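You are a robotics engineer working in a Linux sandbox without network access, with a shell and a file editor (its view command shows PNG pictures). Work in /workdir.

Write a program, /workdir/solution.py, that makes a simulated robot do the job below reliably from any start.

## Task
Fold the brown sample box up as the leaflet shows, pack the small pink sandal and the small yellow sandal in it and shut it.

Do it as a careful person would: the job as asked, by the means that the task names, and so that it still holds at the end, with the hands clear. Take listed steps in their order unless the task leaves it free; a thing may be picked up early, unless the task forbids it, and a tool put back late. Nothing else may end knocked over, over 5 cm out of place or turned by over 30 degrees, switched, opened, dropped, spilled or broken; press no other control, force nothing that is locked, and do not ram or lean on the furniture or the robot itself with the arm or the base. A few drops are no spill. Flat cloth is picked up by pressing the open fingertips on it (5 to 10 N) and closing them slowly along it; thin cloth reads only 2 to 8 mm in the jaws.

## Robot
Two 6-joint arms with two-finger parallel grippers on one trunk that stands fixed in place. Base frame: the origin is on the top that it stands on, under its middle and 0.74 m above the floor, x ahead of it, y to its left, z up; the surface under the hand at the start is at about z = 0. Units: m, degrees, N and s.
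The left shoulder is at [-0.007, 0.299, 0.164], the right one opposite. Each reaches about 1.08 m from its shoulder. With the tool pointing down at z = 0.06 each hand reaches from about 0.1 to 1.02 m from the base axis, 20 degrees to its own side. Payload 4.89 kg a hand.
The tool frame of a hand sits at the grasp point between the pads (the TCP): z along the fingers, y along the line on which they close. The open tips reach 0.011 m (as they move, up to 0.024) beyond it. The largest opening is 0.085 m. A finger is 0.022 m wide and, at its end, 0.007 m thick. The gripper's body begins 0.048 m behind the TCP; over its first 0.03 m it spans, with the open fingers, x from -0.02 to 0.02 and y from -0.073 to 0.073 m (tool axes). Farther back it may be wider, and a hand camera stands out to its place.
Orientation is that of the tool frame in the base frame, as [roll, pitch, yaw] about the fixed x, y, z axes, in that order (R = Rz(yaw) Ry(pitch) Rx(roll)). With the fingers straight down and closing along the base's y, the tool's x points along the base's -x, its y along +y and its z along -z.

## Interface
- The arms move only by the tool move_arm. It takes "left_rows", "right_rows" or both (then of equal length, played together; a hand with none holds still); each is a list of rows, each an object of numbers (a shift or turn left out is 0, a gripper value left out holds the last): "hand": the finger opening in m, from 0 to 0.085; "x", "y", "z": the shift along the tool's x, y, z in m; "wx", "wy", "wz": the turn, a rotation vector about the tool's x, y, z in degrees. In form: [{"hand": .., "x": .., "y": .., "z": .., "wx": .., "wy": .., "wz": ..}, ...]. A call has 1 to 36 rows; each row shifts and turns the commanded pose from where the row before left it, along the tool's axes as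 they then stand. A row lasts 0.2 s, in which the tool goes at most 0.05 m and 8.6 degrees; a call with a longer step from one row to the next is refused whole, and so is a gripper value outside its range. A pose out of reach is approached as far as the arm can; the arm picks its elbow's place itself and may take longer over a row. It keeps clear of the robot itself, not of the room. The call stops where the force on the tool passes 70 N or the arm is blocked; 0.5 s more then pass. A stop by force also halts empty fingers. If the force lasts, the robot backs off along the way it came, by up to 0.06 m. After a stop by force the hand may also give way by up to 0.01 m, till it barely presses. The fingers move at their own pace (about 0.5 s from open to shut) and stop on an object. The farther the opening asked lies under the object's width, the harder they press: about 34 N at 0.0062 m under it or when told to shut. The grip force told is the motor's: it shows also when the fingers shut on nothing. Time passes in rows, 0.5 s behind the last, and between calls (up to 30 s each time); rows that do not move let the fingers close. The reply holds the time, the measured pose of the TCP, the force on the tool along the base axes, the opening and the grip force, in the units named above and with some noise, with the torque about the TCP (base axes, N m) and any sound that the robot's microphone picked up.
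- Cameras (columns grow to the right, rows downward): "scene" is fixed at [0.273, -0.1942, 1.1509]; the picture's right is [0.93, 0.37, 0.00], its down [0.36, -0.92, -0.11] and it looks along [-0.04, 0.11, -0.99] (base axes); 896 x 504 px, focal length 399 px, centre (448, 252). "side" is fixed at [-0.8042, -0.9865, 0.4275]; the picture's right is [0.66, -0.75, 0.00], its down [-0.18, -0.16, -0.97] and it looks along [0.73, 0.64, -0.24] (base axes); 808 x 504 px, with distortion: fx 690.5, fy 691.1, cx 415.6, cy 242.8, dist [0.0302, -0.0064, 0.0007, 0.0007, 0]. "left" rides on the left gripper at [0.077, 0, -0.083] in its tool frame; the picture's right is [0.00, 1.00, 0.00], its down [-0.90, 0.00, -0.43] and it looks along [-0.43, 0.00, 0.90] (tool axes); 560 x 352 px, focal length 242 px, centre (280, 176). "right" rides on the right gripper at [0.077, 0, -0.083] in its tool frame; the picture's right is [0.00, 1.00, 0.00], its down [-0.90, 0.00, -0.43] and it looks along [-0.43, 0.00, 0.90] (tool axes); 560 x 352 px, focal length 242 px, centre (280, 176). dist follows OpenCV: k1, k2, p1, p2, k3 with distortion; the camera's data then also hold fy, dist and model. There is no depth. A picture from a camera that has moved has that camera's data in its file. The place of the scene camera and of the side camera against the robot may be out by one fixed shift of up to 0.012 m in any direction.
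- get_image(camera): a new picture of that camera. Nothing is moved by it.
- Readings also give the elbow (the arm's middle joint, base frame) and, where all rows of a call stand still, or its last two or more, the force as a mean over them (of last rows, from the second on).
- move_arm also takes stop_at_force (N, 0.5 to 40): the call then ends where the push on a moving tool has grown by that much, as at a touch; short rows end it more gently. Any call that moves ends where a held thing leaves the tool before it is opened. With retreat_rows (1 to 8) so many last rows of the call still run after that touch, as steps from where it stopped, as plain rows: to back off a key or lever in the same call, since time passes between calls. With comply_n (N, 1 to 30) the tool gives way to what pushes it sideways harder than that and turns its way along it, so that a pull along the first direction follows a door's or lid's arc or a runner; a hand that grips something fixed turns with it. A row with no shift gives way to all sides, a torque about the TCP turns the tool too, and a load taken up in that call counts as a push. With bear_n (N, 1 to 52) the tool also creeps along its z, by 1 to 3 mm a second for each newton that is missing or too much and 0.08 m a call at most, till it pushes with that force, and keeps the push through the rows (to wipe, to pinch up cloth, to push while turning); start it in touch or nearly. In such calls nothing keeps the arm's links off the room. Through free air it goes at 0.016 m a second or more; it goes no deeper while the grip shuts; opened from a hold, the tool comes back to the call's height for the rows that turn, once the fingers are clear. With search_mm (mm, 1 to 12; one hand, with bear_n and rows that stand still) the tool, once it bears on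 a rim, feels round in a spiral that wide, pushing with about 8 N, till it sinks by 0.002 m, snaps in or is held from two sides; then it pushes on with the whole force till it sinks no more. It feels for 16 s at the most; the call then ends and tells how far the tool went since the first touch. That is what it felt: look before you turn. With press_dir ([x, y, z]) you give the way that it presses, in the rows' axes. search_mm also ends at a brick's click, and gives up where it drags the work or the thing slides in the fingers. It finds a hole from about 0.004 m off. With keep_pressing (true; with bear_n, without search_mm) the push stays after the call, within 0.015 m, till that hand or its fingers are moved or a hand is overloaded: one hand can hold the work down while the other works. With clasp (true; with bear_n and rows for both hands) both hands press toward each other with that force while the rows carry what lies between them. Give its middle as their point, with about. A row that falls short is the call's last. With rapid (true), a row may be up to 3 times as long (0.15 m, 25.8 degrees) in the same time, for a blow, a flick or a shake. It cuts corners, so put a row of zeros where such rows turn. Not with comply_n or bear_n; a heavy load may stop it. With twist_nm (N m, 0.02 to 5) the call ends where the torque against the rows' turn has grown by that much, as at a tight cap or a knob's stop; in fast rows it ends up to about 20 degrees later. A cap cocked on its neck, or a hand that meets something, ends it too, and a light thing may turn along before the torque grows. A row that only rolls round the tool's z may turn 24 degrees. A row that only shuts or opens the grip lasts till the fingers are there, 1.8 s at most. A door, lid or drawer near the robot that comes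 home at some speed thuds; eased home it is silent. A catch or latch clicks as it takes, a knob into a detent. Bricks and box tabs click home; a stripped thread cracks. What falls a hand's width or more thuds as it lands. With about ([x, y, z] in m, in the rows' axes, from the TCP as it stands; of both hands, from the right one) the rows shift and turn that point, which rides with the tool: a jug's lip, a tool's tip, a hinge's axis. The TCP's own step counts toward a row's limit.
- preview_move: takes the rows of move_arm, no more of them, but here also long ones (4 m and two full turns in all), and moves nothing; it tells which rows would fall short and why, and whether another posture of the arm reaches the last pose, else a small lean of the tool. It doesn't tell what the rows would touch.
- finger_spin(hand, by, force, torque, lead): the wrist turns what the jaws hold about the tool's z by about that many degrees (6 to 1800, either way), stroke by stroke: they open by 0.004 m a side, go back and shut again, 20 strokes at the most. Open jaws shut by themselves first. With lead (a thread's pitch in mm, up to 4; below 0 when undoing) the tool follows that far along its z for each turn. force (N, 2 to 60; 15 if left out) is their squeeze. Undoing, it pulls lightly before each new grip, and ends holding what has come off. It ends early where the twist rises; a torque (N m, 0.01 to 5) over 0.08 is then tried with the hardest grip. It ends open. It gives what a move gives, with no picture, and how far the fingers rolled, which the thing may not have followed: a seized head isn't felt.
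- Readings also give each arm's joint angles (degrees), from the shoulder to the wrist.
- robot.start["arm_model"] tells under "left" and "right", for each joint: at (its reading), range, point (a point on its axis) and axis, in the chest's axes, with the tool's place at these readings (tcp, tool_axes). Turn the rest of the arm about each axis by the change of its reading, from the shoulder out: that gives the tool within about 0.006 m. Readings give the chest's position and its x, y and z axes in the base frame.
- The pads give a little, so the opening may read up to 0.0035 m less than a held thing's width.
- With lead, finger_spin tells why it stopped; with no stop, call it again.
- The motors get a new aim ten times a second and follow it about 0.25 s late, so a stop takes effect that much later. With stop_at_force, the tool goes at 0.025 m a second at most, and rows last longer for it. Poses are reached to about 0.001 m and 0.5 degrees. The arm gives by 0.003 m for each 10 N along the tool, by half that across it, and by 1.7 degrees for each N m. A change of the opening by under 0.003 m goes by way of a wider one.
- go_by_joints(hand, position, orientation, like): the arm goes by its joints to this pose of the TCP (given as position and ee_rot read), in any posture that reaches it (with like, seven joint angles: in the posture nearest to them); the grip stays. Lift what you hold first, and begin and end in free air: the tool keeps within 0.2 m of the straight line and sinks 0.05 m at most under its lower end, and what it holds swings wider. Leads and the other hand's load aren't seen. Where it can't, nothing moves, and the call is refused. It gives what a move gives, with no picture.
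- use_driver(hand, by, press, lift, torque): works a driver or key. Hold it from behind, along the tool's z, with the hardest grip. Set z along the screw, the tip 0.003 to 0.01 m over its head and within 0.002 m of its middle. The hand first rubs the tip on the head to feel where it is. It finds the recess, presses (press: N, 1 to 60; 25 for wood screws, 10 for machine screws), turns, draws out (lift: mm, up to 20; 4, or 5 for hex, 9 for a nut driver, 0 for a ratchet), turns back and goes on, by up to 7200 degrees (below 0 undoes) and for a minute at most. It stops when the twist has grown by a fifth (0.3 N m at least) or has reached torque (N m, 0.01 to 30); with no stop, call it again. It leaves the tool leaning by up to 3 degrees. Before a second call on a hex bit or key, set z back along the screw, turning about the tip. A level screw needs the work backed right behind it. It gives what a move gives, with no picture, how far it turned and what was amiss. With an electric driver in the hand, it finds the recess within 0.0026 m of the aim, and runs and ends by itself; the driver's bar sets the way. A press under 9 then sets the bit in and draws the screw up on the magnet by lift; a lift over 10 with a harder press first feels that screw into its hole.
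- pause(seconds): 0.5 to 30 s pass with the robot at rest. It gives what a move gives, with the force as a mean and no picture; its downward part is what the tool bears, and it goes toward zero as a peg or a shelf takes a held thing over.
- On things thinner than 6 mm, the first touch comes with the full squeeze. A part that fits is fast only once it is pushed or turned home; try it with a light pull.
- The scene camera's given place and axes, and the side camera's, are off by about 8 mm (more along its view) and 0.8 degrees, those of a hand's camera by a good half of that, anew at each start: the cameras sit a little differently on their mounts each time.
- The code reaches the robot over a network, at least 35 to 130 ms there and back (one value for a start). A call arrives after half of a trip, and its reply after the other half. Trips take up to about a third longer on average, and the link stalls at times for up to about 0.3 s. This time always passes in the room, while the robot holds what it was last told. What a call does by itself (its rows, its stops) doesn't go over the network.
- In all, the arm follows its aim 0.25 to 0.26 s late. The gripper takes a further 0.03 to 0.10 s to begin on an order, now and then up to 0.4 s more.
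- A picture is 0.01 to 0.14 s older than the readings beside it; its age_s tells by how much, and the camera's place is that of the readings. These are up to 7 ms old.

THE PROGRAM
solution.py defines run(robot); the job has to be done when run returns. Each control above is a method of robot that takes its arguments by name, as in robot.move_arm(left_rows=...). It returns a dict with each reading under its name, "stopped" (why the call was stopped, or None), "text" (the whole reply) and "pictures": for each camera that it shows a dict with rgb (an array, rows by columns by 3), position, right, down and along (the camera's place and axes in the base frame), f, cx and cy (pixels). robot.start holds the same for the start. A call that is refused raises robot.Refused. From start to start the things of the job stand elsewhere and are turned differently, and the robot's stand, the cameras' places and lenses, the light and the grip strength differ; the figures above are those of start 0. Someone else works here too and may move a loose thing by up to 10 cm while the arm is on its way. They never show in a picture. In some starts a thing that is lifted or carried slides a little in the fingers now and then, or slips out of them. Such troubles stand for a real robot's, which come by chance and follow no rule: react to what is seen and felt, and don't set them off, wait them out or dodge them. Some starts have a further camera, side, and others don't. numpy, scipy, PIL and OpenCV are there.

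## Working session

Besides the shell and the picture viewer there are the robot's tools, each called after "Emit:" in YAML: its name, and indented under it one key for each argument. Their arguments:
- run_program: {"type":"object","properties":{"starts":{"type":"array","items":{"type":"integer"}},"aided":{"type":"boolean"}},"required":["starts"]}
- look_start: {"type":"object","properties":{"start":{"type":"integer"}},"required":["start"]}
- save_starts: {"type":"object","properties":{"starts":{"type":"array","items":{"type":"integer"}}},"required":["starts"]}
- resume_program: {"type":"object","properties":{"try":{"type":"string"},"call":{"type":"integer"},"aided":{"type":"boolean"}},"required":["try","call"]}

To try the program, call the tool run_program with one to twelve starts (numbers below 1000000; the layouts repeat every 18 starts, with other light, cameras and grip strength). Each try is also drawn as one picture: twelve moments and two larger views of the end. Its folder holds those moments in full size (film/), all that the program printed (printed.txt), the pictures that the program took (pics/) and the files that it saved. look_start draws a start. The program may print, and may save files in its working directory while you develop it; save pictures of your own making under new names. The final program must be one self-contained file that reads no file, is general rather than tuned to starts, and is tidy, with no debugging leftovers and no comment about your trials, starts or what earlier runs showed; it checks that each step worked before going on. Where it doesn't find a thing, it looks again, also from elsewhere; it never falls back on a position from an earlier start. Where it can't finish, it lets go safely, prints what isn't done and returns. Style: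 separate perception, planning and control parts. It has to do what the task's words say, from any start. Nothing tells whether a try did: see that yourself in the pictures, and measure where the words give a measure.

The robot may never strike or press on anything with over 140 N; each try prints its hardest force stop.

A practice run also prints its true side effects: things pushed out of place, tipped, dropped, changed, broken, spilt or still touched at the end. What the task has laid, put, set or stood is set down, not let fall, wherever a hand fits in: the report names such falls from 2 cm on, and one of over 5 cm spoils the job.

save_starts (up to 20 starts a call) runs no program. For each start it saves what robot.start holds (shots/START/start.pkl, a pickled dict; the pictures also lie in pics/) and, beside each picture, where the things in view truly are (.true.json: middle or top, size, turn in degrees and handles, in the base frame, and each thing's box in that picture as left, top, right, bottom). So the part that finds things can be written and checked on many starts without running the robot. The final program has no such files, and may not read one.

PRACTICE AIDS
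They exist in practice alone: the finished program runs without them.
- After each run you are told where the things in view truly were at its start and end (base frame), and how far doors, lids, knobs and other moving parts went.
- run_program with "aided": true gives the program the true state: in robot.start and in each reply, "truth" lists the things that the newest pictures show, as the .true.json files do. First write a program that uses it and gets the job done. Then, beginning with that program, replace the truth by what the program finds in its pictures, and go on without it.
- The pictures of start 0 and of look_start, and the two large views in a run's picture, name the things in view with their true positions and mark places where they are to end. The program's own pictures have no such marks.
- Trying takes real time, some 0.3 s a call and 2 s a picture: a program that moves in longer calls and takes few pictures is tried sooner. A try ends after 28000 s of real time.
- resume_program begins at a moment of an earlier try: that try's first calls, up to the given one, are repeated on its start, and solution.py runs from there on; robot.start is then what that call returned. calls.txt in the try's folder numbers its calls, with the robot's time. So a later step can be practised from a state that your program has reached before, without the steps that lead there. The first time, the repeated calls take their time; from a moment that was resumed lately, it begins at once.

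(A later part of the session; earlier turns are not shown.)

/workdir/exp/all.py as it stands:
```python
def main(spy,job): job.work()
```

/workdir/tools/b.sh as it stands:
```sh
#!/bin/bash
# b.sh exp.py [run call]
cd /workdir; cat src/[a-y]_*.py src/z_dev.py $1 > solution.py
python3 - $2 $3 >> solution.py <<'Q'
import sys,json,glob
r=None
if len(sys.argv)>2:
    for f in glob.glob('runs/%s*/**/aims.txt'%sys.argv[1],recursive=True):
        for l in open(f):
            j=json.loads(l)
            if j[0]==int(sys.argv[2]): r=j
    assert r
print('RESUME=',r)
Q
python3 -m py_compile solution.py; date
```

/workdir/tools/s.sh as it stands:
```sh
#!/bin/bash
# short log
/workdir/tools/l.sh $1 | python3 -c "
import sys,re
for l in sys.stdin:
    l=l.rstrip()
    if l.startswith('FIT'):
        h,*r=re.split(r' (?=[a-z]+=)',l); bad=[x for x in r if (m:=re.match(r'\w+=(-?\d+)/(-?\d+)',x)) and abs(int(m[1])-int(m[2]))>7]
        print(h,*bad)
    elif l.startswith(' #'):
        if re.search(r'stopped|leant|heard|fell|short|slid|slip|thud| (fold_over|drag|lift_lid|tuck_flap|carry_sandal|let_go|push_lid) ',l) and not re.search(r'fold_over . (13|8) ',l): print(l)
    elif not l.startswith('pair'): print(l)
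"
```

```bash
cd /workdir; cat runs/085*/log.txt | cut -c1-150 | tail -n +23; sed -n '/#209 /,/STEP/p' runs/075_start29/log.txt | cut -c1-150
```

```text
 #242 roll_front l 3 [-19  69  81] F [ 1 -1 13] w39.0 [1 0] 0  fw=90 iw=98 lfe=90 ls=80 rfe=90 rs=80 wt=5 
 #243 roll_front l 2 [-18  70  77] F [-2  4 32] w35.0 [1 0] 0  iw=106 
 #244 roll_front l 2 [-18  71  74] F [-4 -1 48] w33.5 [1 0] 0  iw=108 ls=81 rs=81 wt=8 
 #245 roll_front l 2 [-18  72  71] F [-8 -8 49] w32.3 [1 0] 0  iw=110 ls=82 rs=82 wt=12 
 #246 roll_front l 4 [-18  74  67] F [ -6 -10  40] w30.6 [1 0] 0  iw=113 ls=83 rs=83 wt=16 
 #247 unpin r 4 [ 44 -40 106] F [ 0  0 -1] w0.2 [1 0] 0  iw=115 ls=84 rs=84 wt=22 
 #248 reach r 33 [ 95  82 113] F [ 0  0 -1] w0.2 [ 2 -4] 0  iw=121 ls=88 rs=88 wt=59 shirt=430,-20 
 #249 press_tabs r 1 [92 79 90] F [ 0 -1 -1] w0.2 [ 2 -4] 0  iw=120 
 #250 press_tabs r 2 [92 79 86] F [ 2 -1  7] w0.2 [ 2 -4] 0   
 #251 press_tabs r 1 [92 79 85] F [ 1  3 12] w0.2 [ 2 -4] 0  wt=60 
 #252 press_tabs r 1 [92 79 85] F [-1  2 22] w0.2 [ 2 -4] 0   
 #253 press_tabs r 1 [92 79 85] F [-3  0 32] w0.2 [ 2 -4] 0  iw=119 
 #254 press_tabs r 1 [92 80 85] F [-4 -3 42] w0.2 [ 2 -4] 0  wt=61 
 #255 press_tabs r 1 [92 79 84] F [-5 -3 48] w0.2 [ 2 -4] 0  iw=115 wt=65 
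 #256 press_tabs r 1 [92 79 82] F [-5 -6 54] w0.2 [ 2 -4] 0 1 bw=-1 iw=98 ls=89 rs=89 wt=82  heard: click, click
 #257 press_tabs r 1 [91 78 83] F [3 2 5] w0.2 [ 2 -4] 0   
 #258 press_rim l 4 [-18  79  50] F [-1  0  0] w35.7 [ 2 -4] 0  wt=81 
 #259 press_rim l 4 [-20  81 130] F [ 0  0 -1] w35.7 [ 2 -4] 0   
 #260 press_rim r 2 [ 87  77 119] F [0 0 1] w0.2 [ 2 -4] 0   
FIT #263 t488 (160,-133,-3.4) [0.2 -1.6 -0.1] 247 0 [0.3 0.4 0.1]  fw=88/90 wt=86/81 iw=95/98 ls=89/89 lfe=92/90 lbe=96/94 rs=89/89 rfe=90/90 rbe=88/9
clicks 2
END #263 t488 14:04:13 fw=90 iw=98 lbe=94 lfe=90 ls=89 rbe=93 rfe=90 rs=89 wt=81 shirt=430,-20
 #209 roll_front l 15 [-20  50  91] F [1 0 2] w0.0 [1 0] 0  fw=78 iw=89 wt=12 
 #210 roll_front l 19 [-19  77  47] F [ 1 -1  2] w16.3 [1 0] 0  fw=28 iw=153 lfe=89 ls=79 rs=79 wt=11 
 #211 roll_front l 4 [-19  77  47] F [2 0 3] w4.7 [1 0] 0  iw=150 lfe=91 rfe=91 wt=8 
PRINT Trouble with the step 'roll the front wall in': the front wall isn't between the jaws
 #212 let_go l 1 [-19  77  47] F [0 0 1] w4.7 [1 0] 0   
 #213 let_go l 4 [-19  77  47] F [ 0 -2  3] w55.0 [1 0] 0  iw=140 lfe=89 rfe=89 wt=6 
 #214 let_go l 6 [-18  79 152] F [0 0 0] w54.7 [1 1] 0  fw=13 iw=84 wt=3 
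 #215 let_go l 4 [-18  79 152] F [0 1 0] w0.0 [1 1] 0   
 #216 let_go r 4 [ 30 -30 136] F [-1  0  0] w0.2 [1 1] 0   
FIT #219 t431 (159,-127,-3.3) [0.1 0.2 0.7] 226 10 [0.4 0.5 0.1]  fw=13/13 wt=15/3 iw=74/84 ls=79/79 lfe=92/89 lbe=94/94 rs=79/79 rfe=90/89 rbe=88/93 
STEP roll the front wall in #219 t431 13:35:57 (159,-127,-3.3) [0.1 0.2 0.7]
```

```bash
cd /workdir; grep -n 'roll_front\|raise_panel' tools/mock.py; (timeout 560 python3 tools/mock.py > /tmp/mock.txt 2>&1 &) ; tools/b.sh exp/all.py; cat tools/t.sh
```

```text
19:def raise_panel(arms,hand,hold,stroke,angle): arms.pin(OTHER[hand],hold,40); arms.must(hand,stroke.start,*stroke.arc(15,85,7))
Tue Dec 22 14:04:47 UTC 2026
#!/bin/bash
# terse log of last n runs
for i in $(seq $1 -1 1); do /workdir/tools/s.sh $i | grep -E "^runs|PRINT|EXC|END|UNSOUND|stopped|SLOW|slid|slip|thud|fell|^FIT.*/" | cut -c1-200; done; date
```

Emit:
run_program:
  starts: [18,23,31,32,33,34,35,37]
  aided: true

```text
start 18: the program ran to its end; ended at 644 s after 377 calls; force stops 0; side effects: none; picture: runs/086_start18/film.png
truly, at the start (base frame, m): brown sample box middle [0.153, -0.208, 0.002], turned -178.0 degrees; small pink sandal middle [0.058, 0.243, 0.015], turned 25.0 degrees; brown sample box inside top [0.153, -0.21, 0.003], turned -178.0 degrees; small yellow sandal middle [0.193, 0.066, 0.015], turned -149.0 degrees; grey t-shirt middle [0.43, -0.019, 0.047]; box leaflet middle [0.609, -0.33, 0.133], turned -93.0 degrees; brown sample box left lid wing middle [0.28, -0.434, 0.002], turned to 0.0 degrees (shut 90.0, open 0.0); folded teal t-shirt middle [0.467, -0.724, 0.029], turned -89.0 degrees; brown sample box left back ear middle [0.287, -0.317, 0.002], turned to 0.0 degrees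 (shut 90.0, open 0.0); folded teal t-shirt middle [0.484, -0.719, 0.009], turned -91.0 degrees; brown sample box left front ear middle [0.28, -0.092, 0.002], turned to -0.0 degrees (shut 90.0, open 0.0); brown sample box lid middle [0.16, -0.435, 0.002], turned to 0.0 degrees (shut 90.0, open 0.0); brown sample box lid flap middle [0.164, -0.54, 0.002], turned to 0.0 degrees (shut 90.0, open 0.0); brown sample box left side middle [0.284, -0.204, 0.002], turned to 0.0 degrees (shut 90.0, open 0.0); jewel stud middle [0.438, 0.234, 0.022], turned 0.0 degrees; brown sample box back wall middle [0.157, -0.324, 0.002], turned to -0.0 degrees (shut 90.0, open 0.0)
truly, at the end (base frame, m): brown sample box middle [0.193, -0.131, 0.002], turned -143.0 degrees; small pink sandal middle [0.221, -0.112, 0.018], turned -53.0 degrees; brown sample box inside top [0.194, -0.132, 0.003], turned -143.0 degrees; small yellow sandal middle [0.165, -0.15, 0.018], turned 126.0 degrees; brown sample box wall top middle [0.142, -0.065, 0.06], turned to 80.5 degrees (shut 90.0, open 0.0); brown sample box lid middle [0.197, -0.137, 0.058], turned to 93.0 degrees (shut 90.0, open 0.0); brown sample box back wall middle [0.246, -0.201, 0.031], turned to 87.9 degrees (shut 90.0, open 0.0); brown sample box front wall middle [0.14, -0.062, 0.031], turned to 89.6 degrees (shut 90.0, open 0.0); brown sample box inner wall middle [0.144, -0.068, 0.032], turned to 98.7 degrees (shut 90.0, open 0.0); brown sample box lid flap middle [0.147, -0.071, 0.032], turned to 86.8 degrees (shut 90.0, open 0.0); brown sample box left back ear middle [0.3, -0.154, 0.03], turned to 89.5 degrees (shut 90.0, open 0.0); brown sample box left front ear middle [0.199, -0.021, 0.03], turned to 89.6 degrees (shut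 90.0, open 0.0); brown sample box left lid wing middle [0.272, -0.075, 0.036], turned to 90.0 degrees (shut 90.0, open 0.0); brown sample box right back ear middle [0.185, -0.241, 0.031], turned to 89.7 degrees (shut 90.0, open 0.0); brown sample box left side middle [0.273, -0.07, 0.031], turned to 90.3 degrees (shut 90.0, open 0.0); brown sample box right front ear middle [0.084, -0.108, 0.031], turned to 89.6 degrees (shut 90.0, open 0.0)
truly, parts that move: brown sample box left lid wing turns from 90 (shut) to 0 (open) degrees: 0 at the start, 0 to 172 on the way, 90 at the end; brown sample box left back ear turns from 90 (shut) to 0 (open) degrees: 0 at the start, -78.8 to 160.5 on the way, 89.5 at the end; brown sample box left front ear turns from 90 (shut) to 0 (open) degrees: -0 at the start, -78.8 to 161 on the way, 89.6 at the end; brown sample box lid turns from 90 (shut) to 0 (open) degrees: 0 at the start, -1.1 to 93 on the way, 93 at the end; brown sample box lid flap turns from 90 (shut) to 0 (open) degrees: 0 at the start, -0.2 to 121.4 on the way, 86.8 at the end; brown sample box left side turns from 90 (shut) to 0 (open) degrees: 0 at the start, 0 to 161.6 on the way, 90.3 at the end; brown sample box back wall turns from 90 (shut) to 0 (open) degrees: -0 at the start, -4.1 to 90.5 on the way, 87.9 at the end; brown sample box front wall turns from 90 (shut) to 0 (open) degrees: -0 at the start, -3.2 to 90.5 on the way, 89.6 at the end

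start 23: the program ran to its end; ended at 71 s after 50 calls; force stops 0; side effects: none; picture: runs/086_start23/film.png
truly, at the start (base frame, m): brown sample box middle [0.233, -0.234, 0.002], turned 167.0 degrees; small pink sandal middle [0.068, 0.202, 0.015], turned -75.0 degrees; brown sample box inside top [0.232, -0.236, 0.003], turned 167.0 degrees; small yellow sandal middle [0.203, 0.069, 0.015], turned -21.0 degrees; box leaflet middle [0.607, -0.296, 0.133], turned -91.0 degrees; grey t-shirt middle [0.429, -0.019, 0.047]; brown sample box left back ear middle [0.335, -0.373, 0.002], turned to 0.4 degrees (shut 90.0, open 0.0); brown sample box left lid wing middle [0.299, -0.485, 0.002], turned to 0.0 degrees (shut 90.0, open 0.0); folded teal t-shirt middle [0.467, -0.724, 0.029], turned -89.0 degrees; folded teal t-shirt middle [0.484, -0.719, 0.009], turned -91.0 degrees; brown sample box left side middle [0.36, -0.263, 0.002], turned to 0.0 degrees (shut 90.0, open 0.0); jewel stud middle [0.438, 0.234, 0.022], turned 0.0 degrees; low glitter strap middle [0.524, 0.302, 0.025], turned 0.0 degrees; tall silver strap middle [0.47, 0.302, 0.034], turned 0.0 degrees; brown sample box left front ear middle [0.385, -0.153, 0.002], turned to -0.0 degrees (shut 90.0, open 0.0); brown sample box lid middle [0.183, -0.455, 0.002], turned to -0.0 degrees (shut 90.0, open 0.0)
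truly, at the end (base frame, m): brown sample box middle [0.233, -0.234, 0.002], turned 167.0 degrees; small pink sandal middle [0.068, 0.202, 0.015], turned -75.0 degrees; brown sample box inside top [0.232, -0.236, 0.003], turned 167.0 degrees; small yellow sandal middle [0.225, 0.135, 0.015], turned -180.0 degrees; bent shank middle [0.257, 0.212, 0.035], turned 0.0 degrees; right footbed middle [0.311, 0.294, 0.033], turned 0.0 degrees; brown sample box inner wall middle [0.272, -0.059, 0.004], turned to 0.7 degrees (shut 90.0, open 0.0); brown sample box wall top middle [0.265, -0.09, 0.003], turned to 0.8 degrees (shut 90.0, open 0.0); brown sample box right front ear middle [0.13, -0.095, 0.002], turned to -0.0 degrees (shut 90.0, open 0.0); jewel stud middle [0.438, 0.234, 0.022], turned 0.0 degrees; grey t-shirt middle [0.429, -0.019, 0.047]; brown sample box front wall middle [0.258, -0.121, 0.002], turned to 0.9 degrees (shut 90.0, open 0.0); right slotted sole middle [0.311, 0.405, 0.033], turned 0.0 degrees; tall silver strap middle [0.47, 0.302, 0.034], turned 0.0 degrees; brown sample box left front ear middle [0.385, -0.153, 0.002], turned to -0.0 degrees (shut 90.0, open 0.0); brown sample box right side middle [0.105, -0.205, 0.002], turned to 0.0 degrees (shut 90.0, open 0.0)
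truly, parts that move: brown sample box left back ear turns from 90 (shut) to 0 (open) degrees: 0.4 at the start, 0.4 to 0.4 on the way, 0.4 at the end; brown sample box left lid wing turns from 90 (shut) to 0 (open) degrees: 0 at the start, 0 to 0 on the way, 0 at the end; brown sample box left side turns from 90 (shut) to 0 (open) degrees: 0 at the start, 0 to 0 on the way, 0 at the end; brown sample box left front ear turns from 90 (shut) to 0 (open) degrees: -0 at the start, -0 to -0 on the way, -0 at the end; brown sample box lid turns from 90 (shut) to 0 (open) degrees: -0 at the start, -0 to -0 on the way, -0 at the end; brown sample box front wall turns from 90 (shut) to 0 (open) degrees: 0.9 at the start, 0.9 to 0.9 on the way, 0.9 at the end; brown sample box wall top turns from 90 (shut) to 0 (open) degrees: 0.8 at the start, 0.8 to 0.8 on the way, 0.8 at the end; brown sample box back wall turns from 90 (shut) to 0 (open) degrees: 0 at the start, 0 to 0 on the way, 0 at the end
Trouble with the step 'pull the blank clear': no room to slide the blank
Trouble with the step 'pull the blank clear': no room to slide the blank
Trouble with the step 'pull the blank clear': no room to slide the blank
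Trouble with the step 'pull the blank clear': no room to slide the blank
Trouble with the step 'pull the blank clear': no room to slide the blank

start 31: the program ran to its end; ended at 715 s after 385 calls; force stops 0; side effects: none; picture: runs/086_start31/film.png
truly, at the start (base frame, m): brown sample box middle [0.231, -0.195, 0.002], turned -179.0 degrees; small pink sandal middle [0.104, 0.17, 0.015], turned -73.0 degrees; brown sample box inside top [0.231, -0.197, 0.004], turned -179.0 degrees; small yellow sandal middle [0.133, 0.05, 0.015], turned 0.0 degrees; box leaflet middle [0.627, -0.297, 0.133], turned -85.0 degrees; grey t-shirt middle [0.43, -0.019, 0.048]; brown sample box left lid wing middle [0.354, -0.424, 0.002], turned to -0.0 degrees (shut 90.0, open 0.0); brown sample box left back ear middle [0.363, -0.306, 0.002], turned to 0.2 degrees (shut 90.0, open 0.0); brown sample box left front ear middle [0.36, -0.081, 0.003], turned to 0.4 degrees (shut 90.0, open 0.0); jewel stud middle [0.438, 0.234, 0.022], turned 0.0 degrees; brown sample box lid middle [0.234, -0.422, 0.002], turned to 0.1 degrees (shut 90.0, open 0.0); brown sample box left side middle [0.362, -0.194, 0.002], turned to 0.0 degrees (shut 90.0, open 0.0); folded teal t-shirt middle [0.467, -0.724, 0.029], turned -89.0 degrees; brown sample box lid flap middle [0.235, -0.528, 0.002], turned to -0.0 degrees (shut 90.0, open 0.0); brown sample box back wall middle [0.232, -0.311, 0.002], turned to 0.2 degrees (shut 90.0, open 0.0); folded teal t-shirt middle [0.484, -0.719, 0.009], turned -91.0 degrees
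truly, at the end (base frame, m): brown sample box middle [0.19, -0.127, 0.002], turned -144.0 degrees; small pink sandal middle [0.217, -0.107, 0.018], turned 126.0 degrees; brown sample box inside top [0.191, -0.129, 0.003], turned -144.0 degrees; small yellow sandal middle [0.165, -0.153, 0.018], turned -55.0 degrees; brown sample box wall top middle [0.141, -0.06, 0.06], turned to 79.9 degrees (shut 90.0, open 0.0); brown sample box lid middle [0.195, -0.133, 0.057], turned to 93.5 degrees (shut 90.0, open 0.0); brown sample box back wall middle [0.242, -0.198, 0.031], turned to 87.9 degrees (shut 90.0, open 0.0); brown sample box front wall middle [0.139, -0.057, 0.031], turned to 89.6 degrees (shut 90.0, open 0.0); brown sample box inner wall middle [0.143, -0.063, 0.032], turned to 99.3 degrees (shut 90.0, open 0.0); brown sample box left back ear middle [0.298, -0.152, 0.03], turned to 89.5 degrees (shut 90.0, open 0.0); brown sample box lid flap middle [0.146, -0.067, 0.031], turned to 86.3 degrees (shut 90.0, open 0.0); brown sample box left front ear middle [0.199, -0.018, 0.03], turned to 89.6 degrees (shut 90.0, open 0.0); brown sample box left lid wing middle [0.271, -0.073, 0.035], turned to 89.9 degrees (shut 90.0, open 0.0); brown sample box left side middle [0.272, -0.067, 0.031], turned to 90.3 degrees (shut 90.0, open 0.0); brown sample box right back ear middle [0.181, -0.237, 0.031], turned to 89.7 degrees (shut 90.0, open 0.0); brown sample box right front ear middle [0.083, -0.103, 0.031], turned to 89.6 degrees (shut 90.0, open 0.0)
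truly, parts that move: brown sample box left lid wing turns from 90 (shut) to 0 (open) degrees: -0 at the start, -0 to 172 on the way, 89.9 at the end; brown sample box left back ear turns from 90 (shut) to 0 (open) degrees: 0.2 at the start, -78.9 to 159.8 on the way, 89.5 at the end; brown sample box left front ear turns from 90 (shut) to 0 (open) degrees: 0.4 at the start, -78.8 to 160.4 on the way, 89.6 at the end; brown sample box lid turns from 90 (shut) to 0 (open) degrees: 0.1 at the start, -0.3 to 93.5 on the way, 93.5 at the end; brown sample box left side turns from 90 (shut) to 0 (open) degrees: 0 at the start, 0 to 161.8 on the way, 90.3 at the end; brown sample box lid flap turns from 90 (shut) to 0 (open) degrees: -0 at the start, -0.2 to 121.7 on the way, 86.3 at the end; brown sample box back wall turns from 90 (shut) to 0 (open) degrees: 0.2 at the start, -3.8 to 90.5 on the way, 87.9 at the end; brown sample box front wall turns from 90 (shut) to 0 (open) degrees: 0.3 at the start, -3.2 to 90.5 on the way, 89.6 at the end

start 32: the program ran to its end; ended at 646 s after 394 calls; force stops 0; side effects: none; picture: runs/086_start32/film.png
truly, at the start (base frame, m): brown sample box middle [0.117, -0.242, 0.002], turned -162.0 degrees; small pink sandal middle [0.053, 0.178, 0.015], turned 76.0 degrees; brown sample box inside top [0.117, -0.243, 0.003], turned -162.0 degrees; small yellow sandal middle [0.184, 0.043, 0.015], turned -8.0 degrees; grey t-shirt middle [0.43, -0.019, 0.047]; brown sample box left lid wing middle [0.303, -0.422, 0.002], turned to 0.0 degrees (shut 90.0, open 0.0); folded teal t-shirt middle [0.467, -0.724, 0.029], turned -89.0 degrees; brown sample box lid flap middle [0.221, -0.557, 0.002],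 turned to 0.0 degrees (shut 90.0, open 0.0); folded teal t-shirt middle [0.484, -0.719, 0.009], turned -91.0 degrees; jewel stud middle [0.438, 0.234, 0.022], turned 0.0 degrees; box leaflet middle [0.638, -0.316, 0.133], turned -91.0 degrees; brown sample box lid middle [0.188, -0.456, 0.002], turned to 0.0 degrees (shut 90.0, open 0.0); brown sample box left front ear middle [0.205, -0.094, 0.002], turned to -0.0 degrees (shut 90.0, open 0.0); brown sample box left back ear middle [0.276, -0.307, 0.002], turned to 0.0 degrees (shut 90.0, open 0.0); brown sample box left side middle [0.241, -0.201, 0.002], turned to 0.0 degrees (shut 90.0, open 0.0); bent shank middle [0.257, 0.212, 0.035], turned 0.0 degrees
truly, at the end (base frame, m): brown sample box middle [0.191, -0.131, 0.002], turned -143.0 degrees; small pink sandal middle [0.159, -0.143, 0.018], turned 126.0 degrees; brown sample box inside top [0.192, -0.132, 0.003], turned -143.0 degrees; small yellow sandal middle [0.221, -0.112, 0.018], turned -53.0 degrees; brown sample box wall top middle [0.141, -0.064, 0.06], turned to 79.2 degrees (shut 90.0, open 0.0); brown sample box lid middle [0.195, -0.136, 0.061], turned to 91.2 degrees (shut 90.0, open 0.0); brown sample box back wall middle [0.243, -0.201, 0.031], turned to 87.8 degrees (shut 90.0, open 0.0); brown sample box lid flap middle [0.146, -0.07, 0.038], turned to 88.5 degrees (shut 90.0, open 0.0); brown sample box front wall middle [0.139, -0.061, 0.031], turned to 89.6 degrees (shut 90.0, open 0.0); brown sample box inner wall middle [0.143, -0.067, 0.032], turned to 99.9 degrees (shut 90.0, open 0.0); brown sample box left back ear middle [0.298, -0.155, 0.03], turned to 89.5 degrees (shut 90.0, open 0.0); brown sample box left front ear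 middle [0.199, -0.021, 0.03], turned to 89.6 degrees (shut 90.0, open 0.0); brown sample box left lid wing middle [0.27, -0.075, 0.038], turned to 90.3 degrees (shut 90.0, open 0.0); brown sample box left side middle [0.272, -0.07, 0.031], turned to 90.3 degrees (shut 90.0, open 0.0); brown sample box right front ear middle [0.083, -0.107, 0.031], turned to 89.6 degrees (shut 90.0, open 0.0); brown sample box right lid wing middle [0.116, -0.191, 0.038], turned to 92.8 degrees (shut 90.0, open 0.0)
truly, parts that move: brown sample box left lid wing turns from 90 (shut) to 0 (open) degrees: 0 at the start, 0 to 172 on the way, 90.3 at the end; brown sample box lid flap turns from 90 (shut) to 0 (open) degrees: 0 at the start, -0.2 to 122.4 on the way, 88.5 at the end; brown sample box lid turns from 90 (shut) to 0 (open) degrees: 0 at the start, -0.3 to 91.3 on the way, 91.2 at the end; brown sample box left front ear turns from 90 (shut) to 0 (open) degrees: -0 at the start, -78.9 to 160.2 on the way, 89.6 at the end; brown sample box left back ear turns from 90 (shut) to 0 (open) degrees: 0 at the start, -78.8 to 160.3 on the way, 89.5 at the end; brown sample box left side turns from 90 (shut) to 0 (open) degrees: 0 at the start, 0 to 161.7 on the way, 90.3 at the end; brown sample box front wall turns from 90 (shut) to 0 (open) degrees: -0 at the start, -3.9 to 90.5 on the way, 89.6 at the end; brown sample box back wall turns from 90 (shut) to 0 (open) degrees: -0 at the start, -4.4 to 90.5 on the way, 87.8 at the end
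Trouble with the step 'pack the pink sandal': the jaws missed the pink sandal or lost it

start 33: the program ran to its end; ended at 667 s after 379 calls; force stops 0; side effects: none; picture: runs/086_start33/film.png
truly, at the start (base frame, m): brown sample box middle [0.144, -0.241, 0.002], turned -178.0 degrees; small pink sandal middle [0.057, 0.183, 0.015], turned -45.0 degrees; brown sample box inside top [0.144, -0.243, 0.003], turned -178.0 degrees; small yellow sandal middle [0.132, 0.032, 0.015], turned 17.0 degrees; folded teal t-shirt middle [0.467, -0.724, 0.029], turned -89.0 degrees; folded teal t-shirt middle [0.484, -0.719, 0.009], turned -91.0 degrees; grey t-shirt middle [0.43, -0.019, 0.047]; brown sample box left lid wing middle [0.272, -0.466, 0.002], turned to 0.0 degrees (shut 90.0, open 0.0); brown sample box left front ear middle [0.269, -0.123, 0.002], turned to -0.0 degrees (shut 90.0, open 0.0); blue t-shirt middle [0.125, -0.739, 0.047]; brown sample box lid flap middle [0.157, -0.573, 0.002], turned to 0.0 degrees (shut 90.0, open 0.0); box leaflet middle [0.614, -0.333, 0.133], turned -89.0 degrees; bent shank middle [0.258, 0.212, 0.035], turned 0.0 degrees; brown sample box left side middle [0.274, -0.236, 0.002], turned to 0.0 degrees (shut 90.0, open 0.0); jewel stud middle [0.438, 0.234, 0.022], turned 0.0 degrees; brown sample box inner wall middle [0.136, -0.061, 0.002], turned to -0.0 degrees (shut 90.0, open 0.0)
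truly, at the end (base frame, m): brown sample box middle [0.193, -0.13, 0.002], turned -144.0 degrees; small pink sandal middle [0.162, -0.151, 0.018], turned 125.0 degrees; small yellow sandal middle [0.217, -0.113, 0.018], turned 126.0 degrees; brown sample box wall top middle [0.144, -0.062, 0.06], turned to 81.0 degrees (shut 90.0, open 0.0); brown sample box lid middle [0.197, -0.135, 0.057], turned to 93.8 degrees (shut 90.0, open 0.0); brown sample box back wall middle [0.244, -0.201, 0.031], turned to 87.9 degrees (shut 90.0, open 0.0); brown sample box front wall middle [0.142, -0.059, 0.031], turned to 89.6 degrees (shut 90.0, open 0.0); brown sample box inner wall middle [0.146, -0.065, 0.032], turned to 98.2 degrees (shut 90.0, open 0.0); brown sample box lid flap middle [0.149, -0.068, 0.03], turned to 86.0 degrees (shut 90.0, open 0.0); brown sample box left back ear middle [0.3, -0.155, 0.03], turned to 89.8 degrees (shut 90.0, open 0.0); brown sample box left front ear middle [0.202, -0.02, 0.03], turned to 89.6 degrees (shut 90.0, open 0.0); brown sample box left lid wing middle [0.274, -0.076, 0.034], turned to 90.2 degrees (shut 90.0, open 0.0); brown sample box right back ear middle [0.182, -0.239, 0.031], turned to 89.8 degrees (shut 90.0, open 0.0); brown sample box right front ear middle [0.085, -0.104, 0.031], turned to 89.6 degrees (shut 90.0, open 0.0); brown sample box left side middle [0.275, -0.07, 0.031], turned to 90.3 degrees (shut 90.0, open 0.0); brown sample box right lid wing middle [0.117, -0.189, 0.034], turned to 93.3 degrees (shut 90.0, open 0.0)
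truly, parts that move: brown sample box left lid wing turns from 90 (shut) to 0 (open) degrees: 0 at the start, 0 to 172 on the way, 90.2 at the end; brown sample box left front ear turns from 90 (shut) to 0 (open) degrees: -0 at the start, -78.9 to 160.6 on the way, 89.6 at the end; brown sample box lid flap turns from 90 (shut) to 0 (open) degrees: 0 at the start, -0.2 to 122.5 on the way, 86 at the end; brown sample box left side turns from 90 (shut) to 0 (open) degrees: 0 at the start, 0 to 161.8 on the way, 90.3 at the end; brown sample box inner wall turns from 90 (shut) to 0 (open) degrees: -0 at the start, -0 to 131 on the way, 98.2 at the end; brown sample box front wall turns from 90 (shut) to 0 (open) degrees: -0 at the start, -5.6 to 90.5 on the way, 89.6 at the end; brown sample box wall top turns from 90 (shut) to 0 (open) degrees: -0 at the start, -0.6 to 81.9 on the way, 81 at the end; brown sample box back wall turns from 90 (shut) to 0 (open) degrees: -0 at the start, -5 to 90.5 on the way, 87.9 at the end

start 34: the program ran to its end; ended at 655 s after 390 calls; force stops 0; side effects: none; picture: runs/086_start34/film.png
truly, at the start (base frame, m): brown sample box middle [0.077, -0.189, 0.002], turned 169.0 degrees; small pink sandal middle [0.054, 0.188, 0.015], turned -176.0 degrees; brown sample box inside top [0.077, -0.191, 0.003], turned 169.0 degrees; small yellow sandal middle [0.171, 0.072, 0.015], turned -11.0 degrees; grey t-shirt middle [0.43, -0.019, 0.047]; folded teal t-shirt middle [0.467, -0.724, 0.029], turned -89.0 degrees; folded teal t-shirt middle [0.484, -0.719, 0.009], turned -91.0 degrees; box leaflet middle [0.622, -0.329, 0.133], turned -89.0 degrees; brown sample box left front ear middle [0.227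, -0.105, 0.002], turned to -0.0 degrees (shut 90.0, open 0.0); brown sample box left lid wing middle [0.149, -0.438, 0.002], turned to 0.0 degrees (shut 90.0, open 0.0); jewel stud middle [0.438, 0.234, 0.022], turned 0.0 degrees; blue t-shirt middle [0.125, -0.739, 0.047]; brown sample box left back ear middle [0.183, -0.326, 0.002], turned to 0.0 degrees (shut 90.0, open 0.0); bent shank middle [0.257, 0.212, 0.035], turned 0.0 degrees; brown sample box left side middle [0.205, -0.215, 0.002], turned to 0.0 degrees (shut 90.0, open 0.0); tall silver strap middle [0.47, 0.302, 0.034], turned 0.0 degrees
truly, at the end (base frame, m): brown sample box middle [0.19, -0.132, 0.002], turned -143.0 degrees; small pink sandal middle [0.217, -0.112, 0.018], turned 126.0 degrees; brown sample box inside top [0.191, -0.133, 0.003], turned -143.0 degrees; brown sample box wall top middle [0.141, -0.065, 0.06], turned to 80.3 degrees (shut 90.0, open 0.0); brown sample box lid middle [0.195, -0.137, 0.058], turned to 93.3 degrees (shut 90.0, open 0.0); brown sample box back wall middle [0.243, -0.202, 0.031], turned to 87.9 degrees (shut 90.0, open 0.0); brown sample box front wall middle [0.139, -0.062, 0.031], turned to 89.6 degrees (shut 90.0, open 0.0); brown sample box inner wall middle [0.143, -0.068, 0.032], turned to 98.9 degrees (shut 90.0, open 0.0); brown sample box left back ear middle [0.298, -0.155, 0.031], turned to 89.5 degrees (shut 90.0, open 0.0); brown sample box lid flap middle [0.145, -0.071, 0.031], turned to 86.6 degrees (shut 90.0, open 0.0); brown sample box left front ear middle [0.198, -0.022, 0.031], turned to 89.6 degrees (shut 90.0, open 0.0); brown sample box left lid wing middle [0.271, -0.077, 0.035], turned to 90.1 degrees (shut 90.0, open 0.0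); brown sample box right back ear middle [0.182, -0.242, 0.031], turned to 89.8 degrees (shut 90.0, open 0.0); brown sample box left side middle [0.272, -0.071, 0.031], turned to 89.9 degrees (shut 90.0, open 0.0); brown sample box right front ear middle [0.083, -0.108, 0.031], turned to 89.6 degrees (shut 90.0, open 0.0); brown sample box right lid wing middle [0.116, -0.192, 0.035], turned to 91.9 degrees (shut 90.0, open 0.0)
truly, parts that move: brown sample box left front ear turns from 90 (shut) to 0 (open) degrees: -0 at the start, -78.1 to 160.3 on the way, 89.6 at the end; brown sample box left lid wing turns from 90 (shut) to 0 (open) degrees: 0 at the start, 0 to 172 on the way, 90.1 at the end; brown sample box left back ear turns from 90 (shut) to 0 (open) degrees: 0 at the start, -78.1 to 160.2 on the way, 89.5 at the end; brown sample box left side turns from 90 (shut) to 0 (open) degrees: 0 at the start, 0 to 161.3 on the way, 89.9 at the end; brown sample box front wall turns from 90 (shut) to 0 (open) degrees: -0 at the start, -4.5 to 90.5 on the way, 89.6 at the end; brown sample box wall top turns from 90 (shut) to 0 (open) degrees: -0 at the start, -0.5 to 80.9 on the way, 80.3 at the end; brown sample box back wall turns from 90 (shut) to 0 (open) degrees: -0 at the start, -5 to 90.5 on the way, 87.9 at the end; brown sample box right side turns from 90 (shut) to 0 (open) degrees: -0 at the start, -0 to 162.2 on the way, 88.8 at the end

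start 35: the program ran to its end; ended at 657 s after 382 calls; force stops 0; side effects: none; picture: runs/086_start35/film.png
truly, at the start (base frame, m): brown sample box middle [0.21, -0.27, 0.002], turned 178.0 degrees; small pink sandal middle [0.059, 0.162, 0.015], turned 145.0 degrees; brown sample box inside top [0.21, -0.272, 0.003], turned 178.0 degrees; small yellow sandal middle [0.156, 0.005, 0.015], turned 15.0 degrees; grey t-shirt middle [0.43, -0.019, 0.047]; folded teal t-shirt middle [0.467, -0.724, 0.029], turned -89.0 degrees; folded teal t-shirt middle [0.484, -0.719, 0.009], turned -91.0 degrees; brown sample box left front ear middle [0.345, -0.162, 0.002], turned to -0.0 degrees (shut 90.0, open 0.0); jewel stud middle [0.438, 0.234, 0.022], turned 0.0 degrees; brown sample box left lid wing middle [0.322, -0.504, 0.002], turned to 0.0 degrees (shut 90.0, open 0.0); brown sample box inner wall middle [0.217, -0.09, 0.002], turned to -0.0 degrees (shut 90.0, open 0.0); box leaflet middle [0.636, -0.298, 0.133], turned -93.0 degrees; bent shank middle [0.257, 0.212, 0.035], turned 0.0 degrees; tall silver strap middle [0.47, 0.302, 0.034], turned 0.0 degrees; brown sample box wall top middle [0.216, -0.122, 0.002], turned to -0.0 degrees (shut 90.0, open 0.0); brown sample box left back ear middle [0.337, -0.387, 0.002], turned to 0.0 degrees (shut 90.0, open 0.0)
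truly, at the end (base frame, m): brown sample box middle [0.191, -0.128, 0.002], turned -143.0 degrees; small pink sandal middle [0.22, -0.107, 0.018], turned 126.0 degrees; brown sample box inside top [0.192, -0.13, 0.003], turned -143.0 degrees; small yellow sandal middle [0.166, -0.147, 0.018], turned 128.0 degrees; brown sample box wall top middle [0.14, -0.062, 0.06], turned to 79.8 degrees (shut 90.0, open 0.0); brown sample box lid middle [0.195, -0.134, 0.059], turned to 92.7 degrees (shut 90.0, open 0.0); brown sample box back wall middle [0.244, -0.198, 0.031], turned to 87.9 degrees (shut 90.0, open 0.0); brown sample box front wall middle [0.138, -0.06, 0.031], turned to 89.6 degrees (shut 90.0, open 0.0); brown sample box inner wall middle [0.143, -0.065, 0.032], turned to 99.4 degrees (shut 90.0, open 0.0); brown sample box lid flap middle [0.145, -0.069, 0.033], turned to 87.2 degrees (shut 90.0, open 0.0); brown sample box left back ear middle [0.299, -0.151, 0.03], turned to 90.6 degrees (shut 90.0, open 0.0); brown sample box left front ear middle [0.197, -0.019, 0.03], turned to 89.6 degrees (shut 90.0, open 0.0); brown sample box left lid wing middle [0.27, -0.072, 0.036], turned to 90.1 degrees (shut 90.0, open 0.0); brown sample box left side middle [0.271, -0.067, 0.031], turned to 90.4 degrees (shut 90.0, open 0.0); brown sample box right front ear middle [0.083, -0.106, 0.031], turned to 89.6 degrees (shut 90.0, open 0.0); brown sample box right side middle [0.11, -0.19, 0.031], turned to 89.4 degrees (shut 90.0, open 0.0)
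truly, parts that move: brown sample box left front ear turns from 90 (shut) to 0 (open) degrees: -0 at the start, -78.8 to 160.4 on the way, 89.6 at the end; brown sample box left lid wing turns from 90 (shut) to 0 (open) degrees: 0 at the start, 0 to 172 on the way, 90.1 at the end; brown sample box inner wall turns from 90 (shut) to 0 (open) degrees: -0 at the start, -0 to 127.7 on the way, 99.4 at the end; brown sample box wall top turns from 90 (shut) to 0 (open) degrees: -0 at the start, -0.6 to 80.4 on the way, 79.8 at the end; brown sample box left back ear turns from 90 (shut) to 0 (open) degrees: 0 at the start, -78.9 to 159.9 on the way, 90.6 at the end; brown sample box lid flap turns from 90 (shut) to 0 (open) degrees: 0 at the start, -0.1 to 122.2 on the way, 87.2 at the end; brown sample box front wall turns from 90 (shut) to 0 (open) degrees: -0 at the start, -4.4 to 90.5 on the way, 89.6 at the end; brown sample box left side turns from 90 (shut) to 0 (open) degrees: 0 at the start, 0 to 161.8 on the way, 90.4 at the end

start 37: the program ran to its end; ended at 655 s after 371 calls; force stops 0; side effects: none; picture: runs/086_start37/film.png
truly, at the start (base frame, m): brown sample box middle [0.108, -0.205, 0.002], turned 173.0 degrees; small pink sandal middle [0.107, 0.219, 0.015], turned 37.0 degrees; brown sample box inside top [0.108, -0.207, 0.003], turned 173.0 degrees; small yellow sandal middle [0.143, 0.078, 0.015], turned -32.0 degrees; grey t-shirt middle [0.43, 0.031, 0.047]; box leaflet middle [0.63, -0.261, 0.133], turned -90.0 degrees; folded teal t-shirt middle [0.467, -0.674, 0.029], turned -89.0 degrees; folded teal t-shirt middle [0.484, -0.669, 0.009], turned -91.0 degrees; brown sample box left front ear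 middle [0.251, -0.109, 0.002], turned to -0.0 degrees (shut 90.0, open 0.0); brown sample box left side middle [0.238, -0.221, 0.002], turned to 0.0 degrees (shut 90.0, open 0.0); jewel stud middle [0.438, 0.284, 0.022], turned 0.0 degrees; brown sample box inner wall middle [0.129, -0.027, 0.002], turned to -0.0 degrees (shut 90.0, open 0.0); brown sample box wall top middle [0.126, -0.058, 0.002], turned to -0.0 degrees (shut 90.0, open 0.0); brown sample box front wall middle [0.122, -0.09, 0.002], turned to -0.0 degrees (shut 90.0, open 0.0); bent shank middle [0.257, 0.262, 0.035], turned 0.0 degrees; brown sample box left back ear middle [0.225, -0.333, 0.002], turned to 0.0 degrees (shut 90.0, open 0.0)
truly, at the end (base frame, m): brown sample box middle [0.193, -0.133, 0.002], turned -143.0 degrees; small pink sandal middle [0.219, -0.116, 0.018], turned -51.0 degrees; small yellow sandal middle [0.167, -0.156, 0.018], turned 127.0 degrees; brown sample box wall top middle [0.143, -0.066, 0.06], turned to 83.9 degrees (shut 90.0, open 0.0); brown sample box lid middle [0.197, -0.138, 0.058], turned to 93.4 degrees (shut 90.0, open 0.0); brown sample box back wall middle [0.245, -0.203, 0.031], turned to 87.9 degrees (shut 90.0, open 0.0); brown sample box front wall middle [0.141, -0.063, 0.031], turned to 89.5 degrees (shut 90.0, open 0.0); brown sample box inner wall middle [0.145, -0.069, 0.032], turned to 95.4 degrees (shut 90.0, open 0.0); brown sample box lid flap middle [0.148, -0.072, 0.031], turned to 86.4 degrees (shut 90.0, open 0.0); brown sample box left back ear middle [0.301, -0.156, 0.031], turned to 89.5 degrees (shut 90.0, open 0.0); brown sample box left front ear middle [0.201, -0.022, 0.031], turned to 89.6 degrees (shut 90.0, open 0.0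); brown sample box left lid wing middle [0.272, -0.078, 0.035], turned to 91.0 degrees (shut 90.0, open 0.0); brown sample box right back ear middle [0.185, -0.243, 0.031], turned to 89.7 degrees (shut 90.0, open 0.0); brown sample box right front ear middle [0.085, -0.109, 0.031], turned to 89.6 degrees (shut 90.0, open 0.0); brown sample box left side middle [0.274, -0.072, 0.031], turned to 89.5 degrees (shut 90.0, open 0.0); brown sample box right lid wing middle [0.118, -0.194, 0.035], turned to 92.6 degrees (shut 90.0, open 0.0)
truly, parts that move: brown sample box left front ear turns from 90 (shut) to 0 (open) degrees: -0 at the start, -78.8 to 160.5 on the way, 89.6 at the end; brown sample box left side turns from 90 (shut) to 0 (open) degrees: 0 at the start, 0 to 161.6 on the way, 89.5 at the end; brown sample box inner wall turns from 90 (shut) to 0 (open) degrees: -0 at the start, -0 to 128.3 on the way, 95.4 at the end; brown sample box wall top turns from 90 (shut) to 0 (open) degrees: -0 at the start, -0.6 to 84 on the way, 83.9 at the end; brown sample box front wall turns from 90 (shut) to 0 (open) degrees: -0 at the start, -4.8 to 90.5 on the way, 89.5 at the end; brown sample box left back ear turns from 90 (shut) to 0 (open) degrees: 0 at the start, -78.9 to 160.3 on the way, 89.5 at the end; brown sample box left lid wing turns from 90 (shut) to 0 (open) degrees: 0 at the start, 0 to 172 on the way, 91 at the end; brown sample box back wall turns from 90 (shut) to 0 (open) degrees: -0 at the start, -4.5 to 90.5 on the way, 87.9 at the end
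```

```bash
cd /workdir; cut -c1-220 /tmp/mock.txt | tail -40; tools/t.sh 8
```

```text
fold the right t117 8r12 {r24}
  carry (200,-135,28) 8r12 {l4r25 4s}
turn an ear in t154 27l0 27l0 {r32l15}
turn an ear in t184 25r0 25r0 {r40l30}
turn an ear in t224 11r5 11r5 {r20}
turn an ear in t248 1l5 {r14}
  carry (160,-130,-4) 1l5 {r32l8}
roll the front t290 16l0 16l0 {l8r35} {r32}
fold the left  t335 16l4 {r14l13}
  carry (160,-190,45) 16l4 {r7l6}
fold the flap t370 28r1 28r1 {r3l13}
fold the right t390 7r5 {l12}
  carry (140,-195,65) 7r5 {r9l9}
raise the back t422 7r2 {l9}
  carry (190,-130,37) 7r2 {r6l23 2s}
pack the pink  t456
  transfer (59,162,145) 2 ('left', 'straps', 180, 0, -9, '(218,-112,128)') 4 0.2s {l7} {l5}
Trouble with the step 'pack the pink sandal': the jaws missed the pink sandal or lost it
pack the pink  t476
  transfer (218,-112,128) 2 ('left', 'straps', 180, 0, -9, '(218,-111,128)') 4 0.2s {l8} {r7l7}
Trouble with the step 'pack the pink sandal': the jaws missed the pink sandal or lost it
pack the pink  t506
  transfer (218,-111,128) 2 ('left', 'straps', 180, 0, -9, '(218,-110,128)') 4 0.0s {l7} {l7}
Trouble with the step 'pack the pink sandal': the jaws missed the pink sandal or lost it
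pack the pink  t526
  transfer (218,-110,128) 2 ('left', 'straps', 180, 0, -9, '(218,-111,128)') 4 0.0s {l7} {l7}
Trouble with the step 'pack the pink sandal': the jaws missed the pink sandal or lost it
pack the pink  t547
  transfer (218,-111,128) 2 ('left', 'straps', 180, 0, -9, '(218,-111,128)') 4 0.0s {l7} {l7}
Trouble with the step 'pack the pink sandal': the jaws missed the pink sandal or lost it
pack the pink  t567
  transfer (218,-111,128) 2 ('left', 'straps', 180, 0, -9, '(216,-112,128)') 4 0.0s {l7} {l7}
Trouble with the step 'pack the pink sandal': the jaws missed the pink sandal or lost it
pack the pink  t587
  transfer (216,-112,128) 2 ('left', 'straps', 180, 0, -9, '(214,-111,128)') 4 0.0s {l7} {l7}
Trouble with the step 'pack the pink sandal': the jaws missed the pink sandal or lost it
pack the pink  t607
  transfer (214,-111,128) 2 ('left', 'straps', 180, 0, -9, '(214,-111,127)') 4 0.0s {l7} {l7}
Trouble with the step 'pack the pink sandal': the jaws missed the pink sandal or lost it
FAILED pack the pink sandal
runs/086_start18
END #377 t643 14:13:51 bw=88 fw=90 iw=99 lbe=90 lf=87 lfe=90 lid=93 llw=90 ls=90 rbe=90 rfe=90 rlw=92 rs=89 wt=80 shirt=430,-20
runs/086_start23
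PRINT Trouble with the step 'pull the blank clear': no room to slide the blank
PRINT Trouble with the step 'pull the blank clear': no room to slide the blank
PRINT Trouble with the step 'pull the blank clear': no room to slide the blank
PRINT Trouble with the step 'pull the blank clear': no room to slide the blank
PRINT Trouble with the step 'pull the blank clear': no room to slide the blank
EXC Failed('pull the blank clear') [('run', 2005), ('main', 2008), ('work', 1902), ('persist', 2000), ('persist', 1678)]
END #50 t68 14:06:24 fw=1 wt=1 shirt=428,-20
runs/086_start31
FIT #164 t319 (161,-130,-4.0) [-0.1 -0.8 -0.2] 159 41 [0.8 0.4 0.2] UNSOUND
END #385 t714 14:14:27 bw=88 fw=90 iw=99 lbe=90 lf=86 lfe=90 lid=94 llw=90 ls=90 rbe=90 rfe=90 rlw=92 rs=89 wt=80 shirt=428,-20
runs/086_start32
PRINT Trouble with the step 'pack the pink sandal': the jaws missed the pink sandal or lost it
END #394 t646 14:13:33 bw=88 fw=90 iw=100 lbe=90 lf=88 lfe=90 lid=91 llw=90 ls=90 rbe=90 rfe=90 rlw=93 rs=89 wt=79 shirt=430,-20
runs/086_start33
END #379 t666 14:14:06 bw=88 fw=90 iw=98 lbe=90 lf=86 lfe=90 lid=94 llw=90 ls=90 rbe=90 rfe=90 rlw=93 rs=89 wt=81 shirt=430,-20
runs/086_start34
END #390 t654 14:13:48 bw=88 fw=90 iw=99 lbe=90 lf=87 lfe=90 lid=93 llw=90 ls=90 rbe=90 rfe=90 rlw=92 rs=89 wt=80 shirt=430,-20
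runs/086_start35
END #382 t657 14:13:59 bw=88 fw=90 iw=99 lbe=91 lf=87 lfe=90 lid=93 llw=90 ls=90 rbe=91 rfe=90 rlw=93 rs=89 wt=80 shirt=430,-20
runs/086_start37
END #371 t655 14:14:02 bw=88 fw=90 iw=95 lbe=90 lf=86 lfe=90 lid=93 llw=91 ls=90 rbe=90 rfe=90 rlw=93 rs=90 wt=84 shirt=430,32
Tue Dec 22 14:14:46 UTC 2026
```

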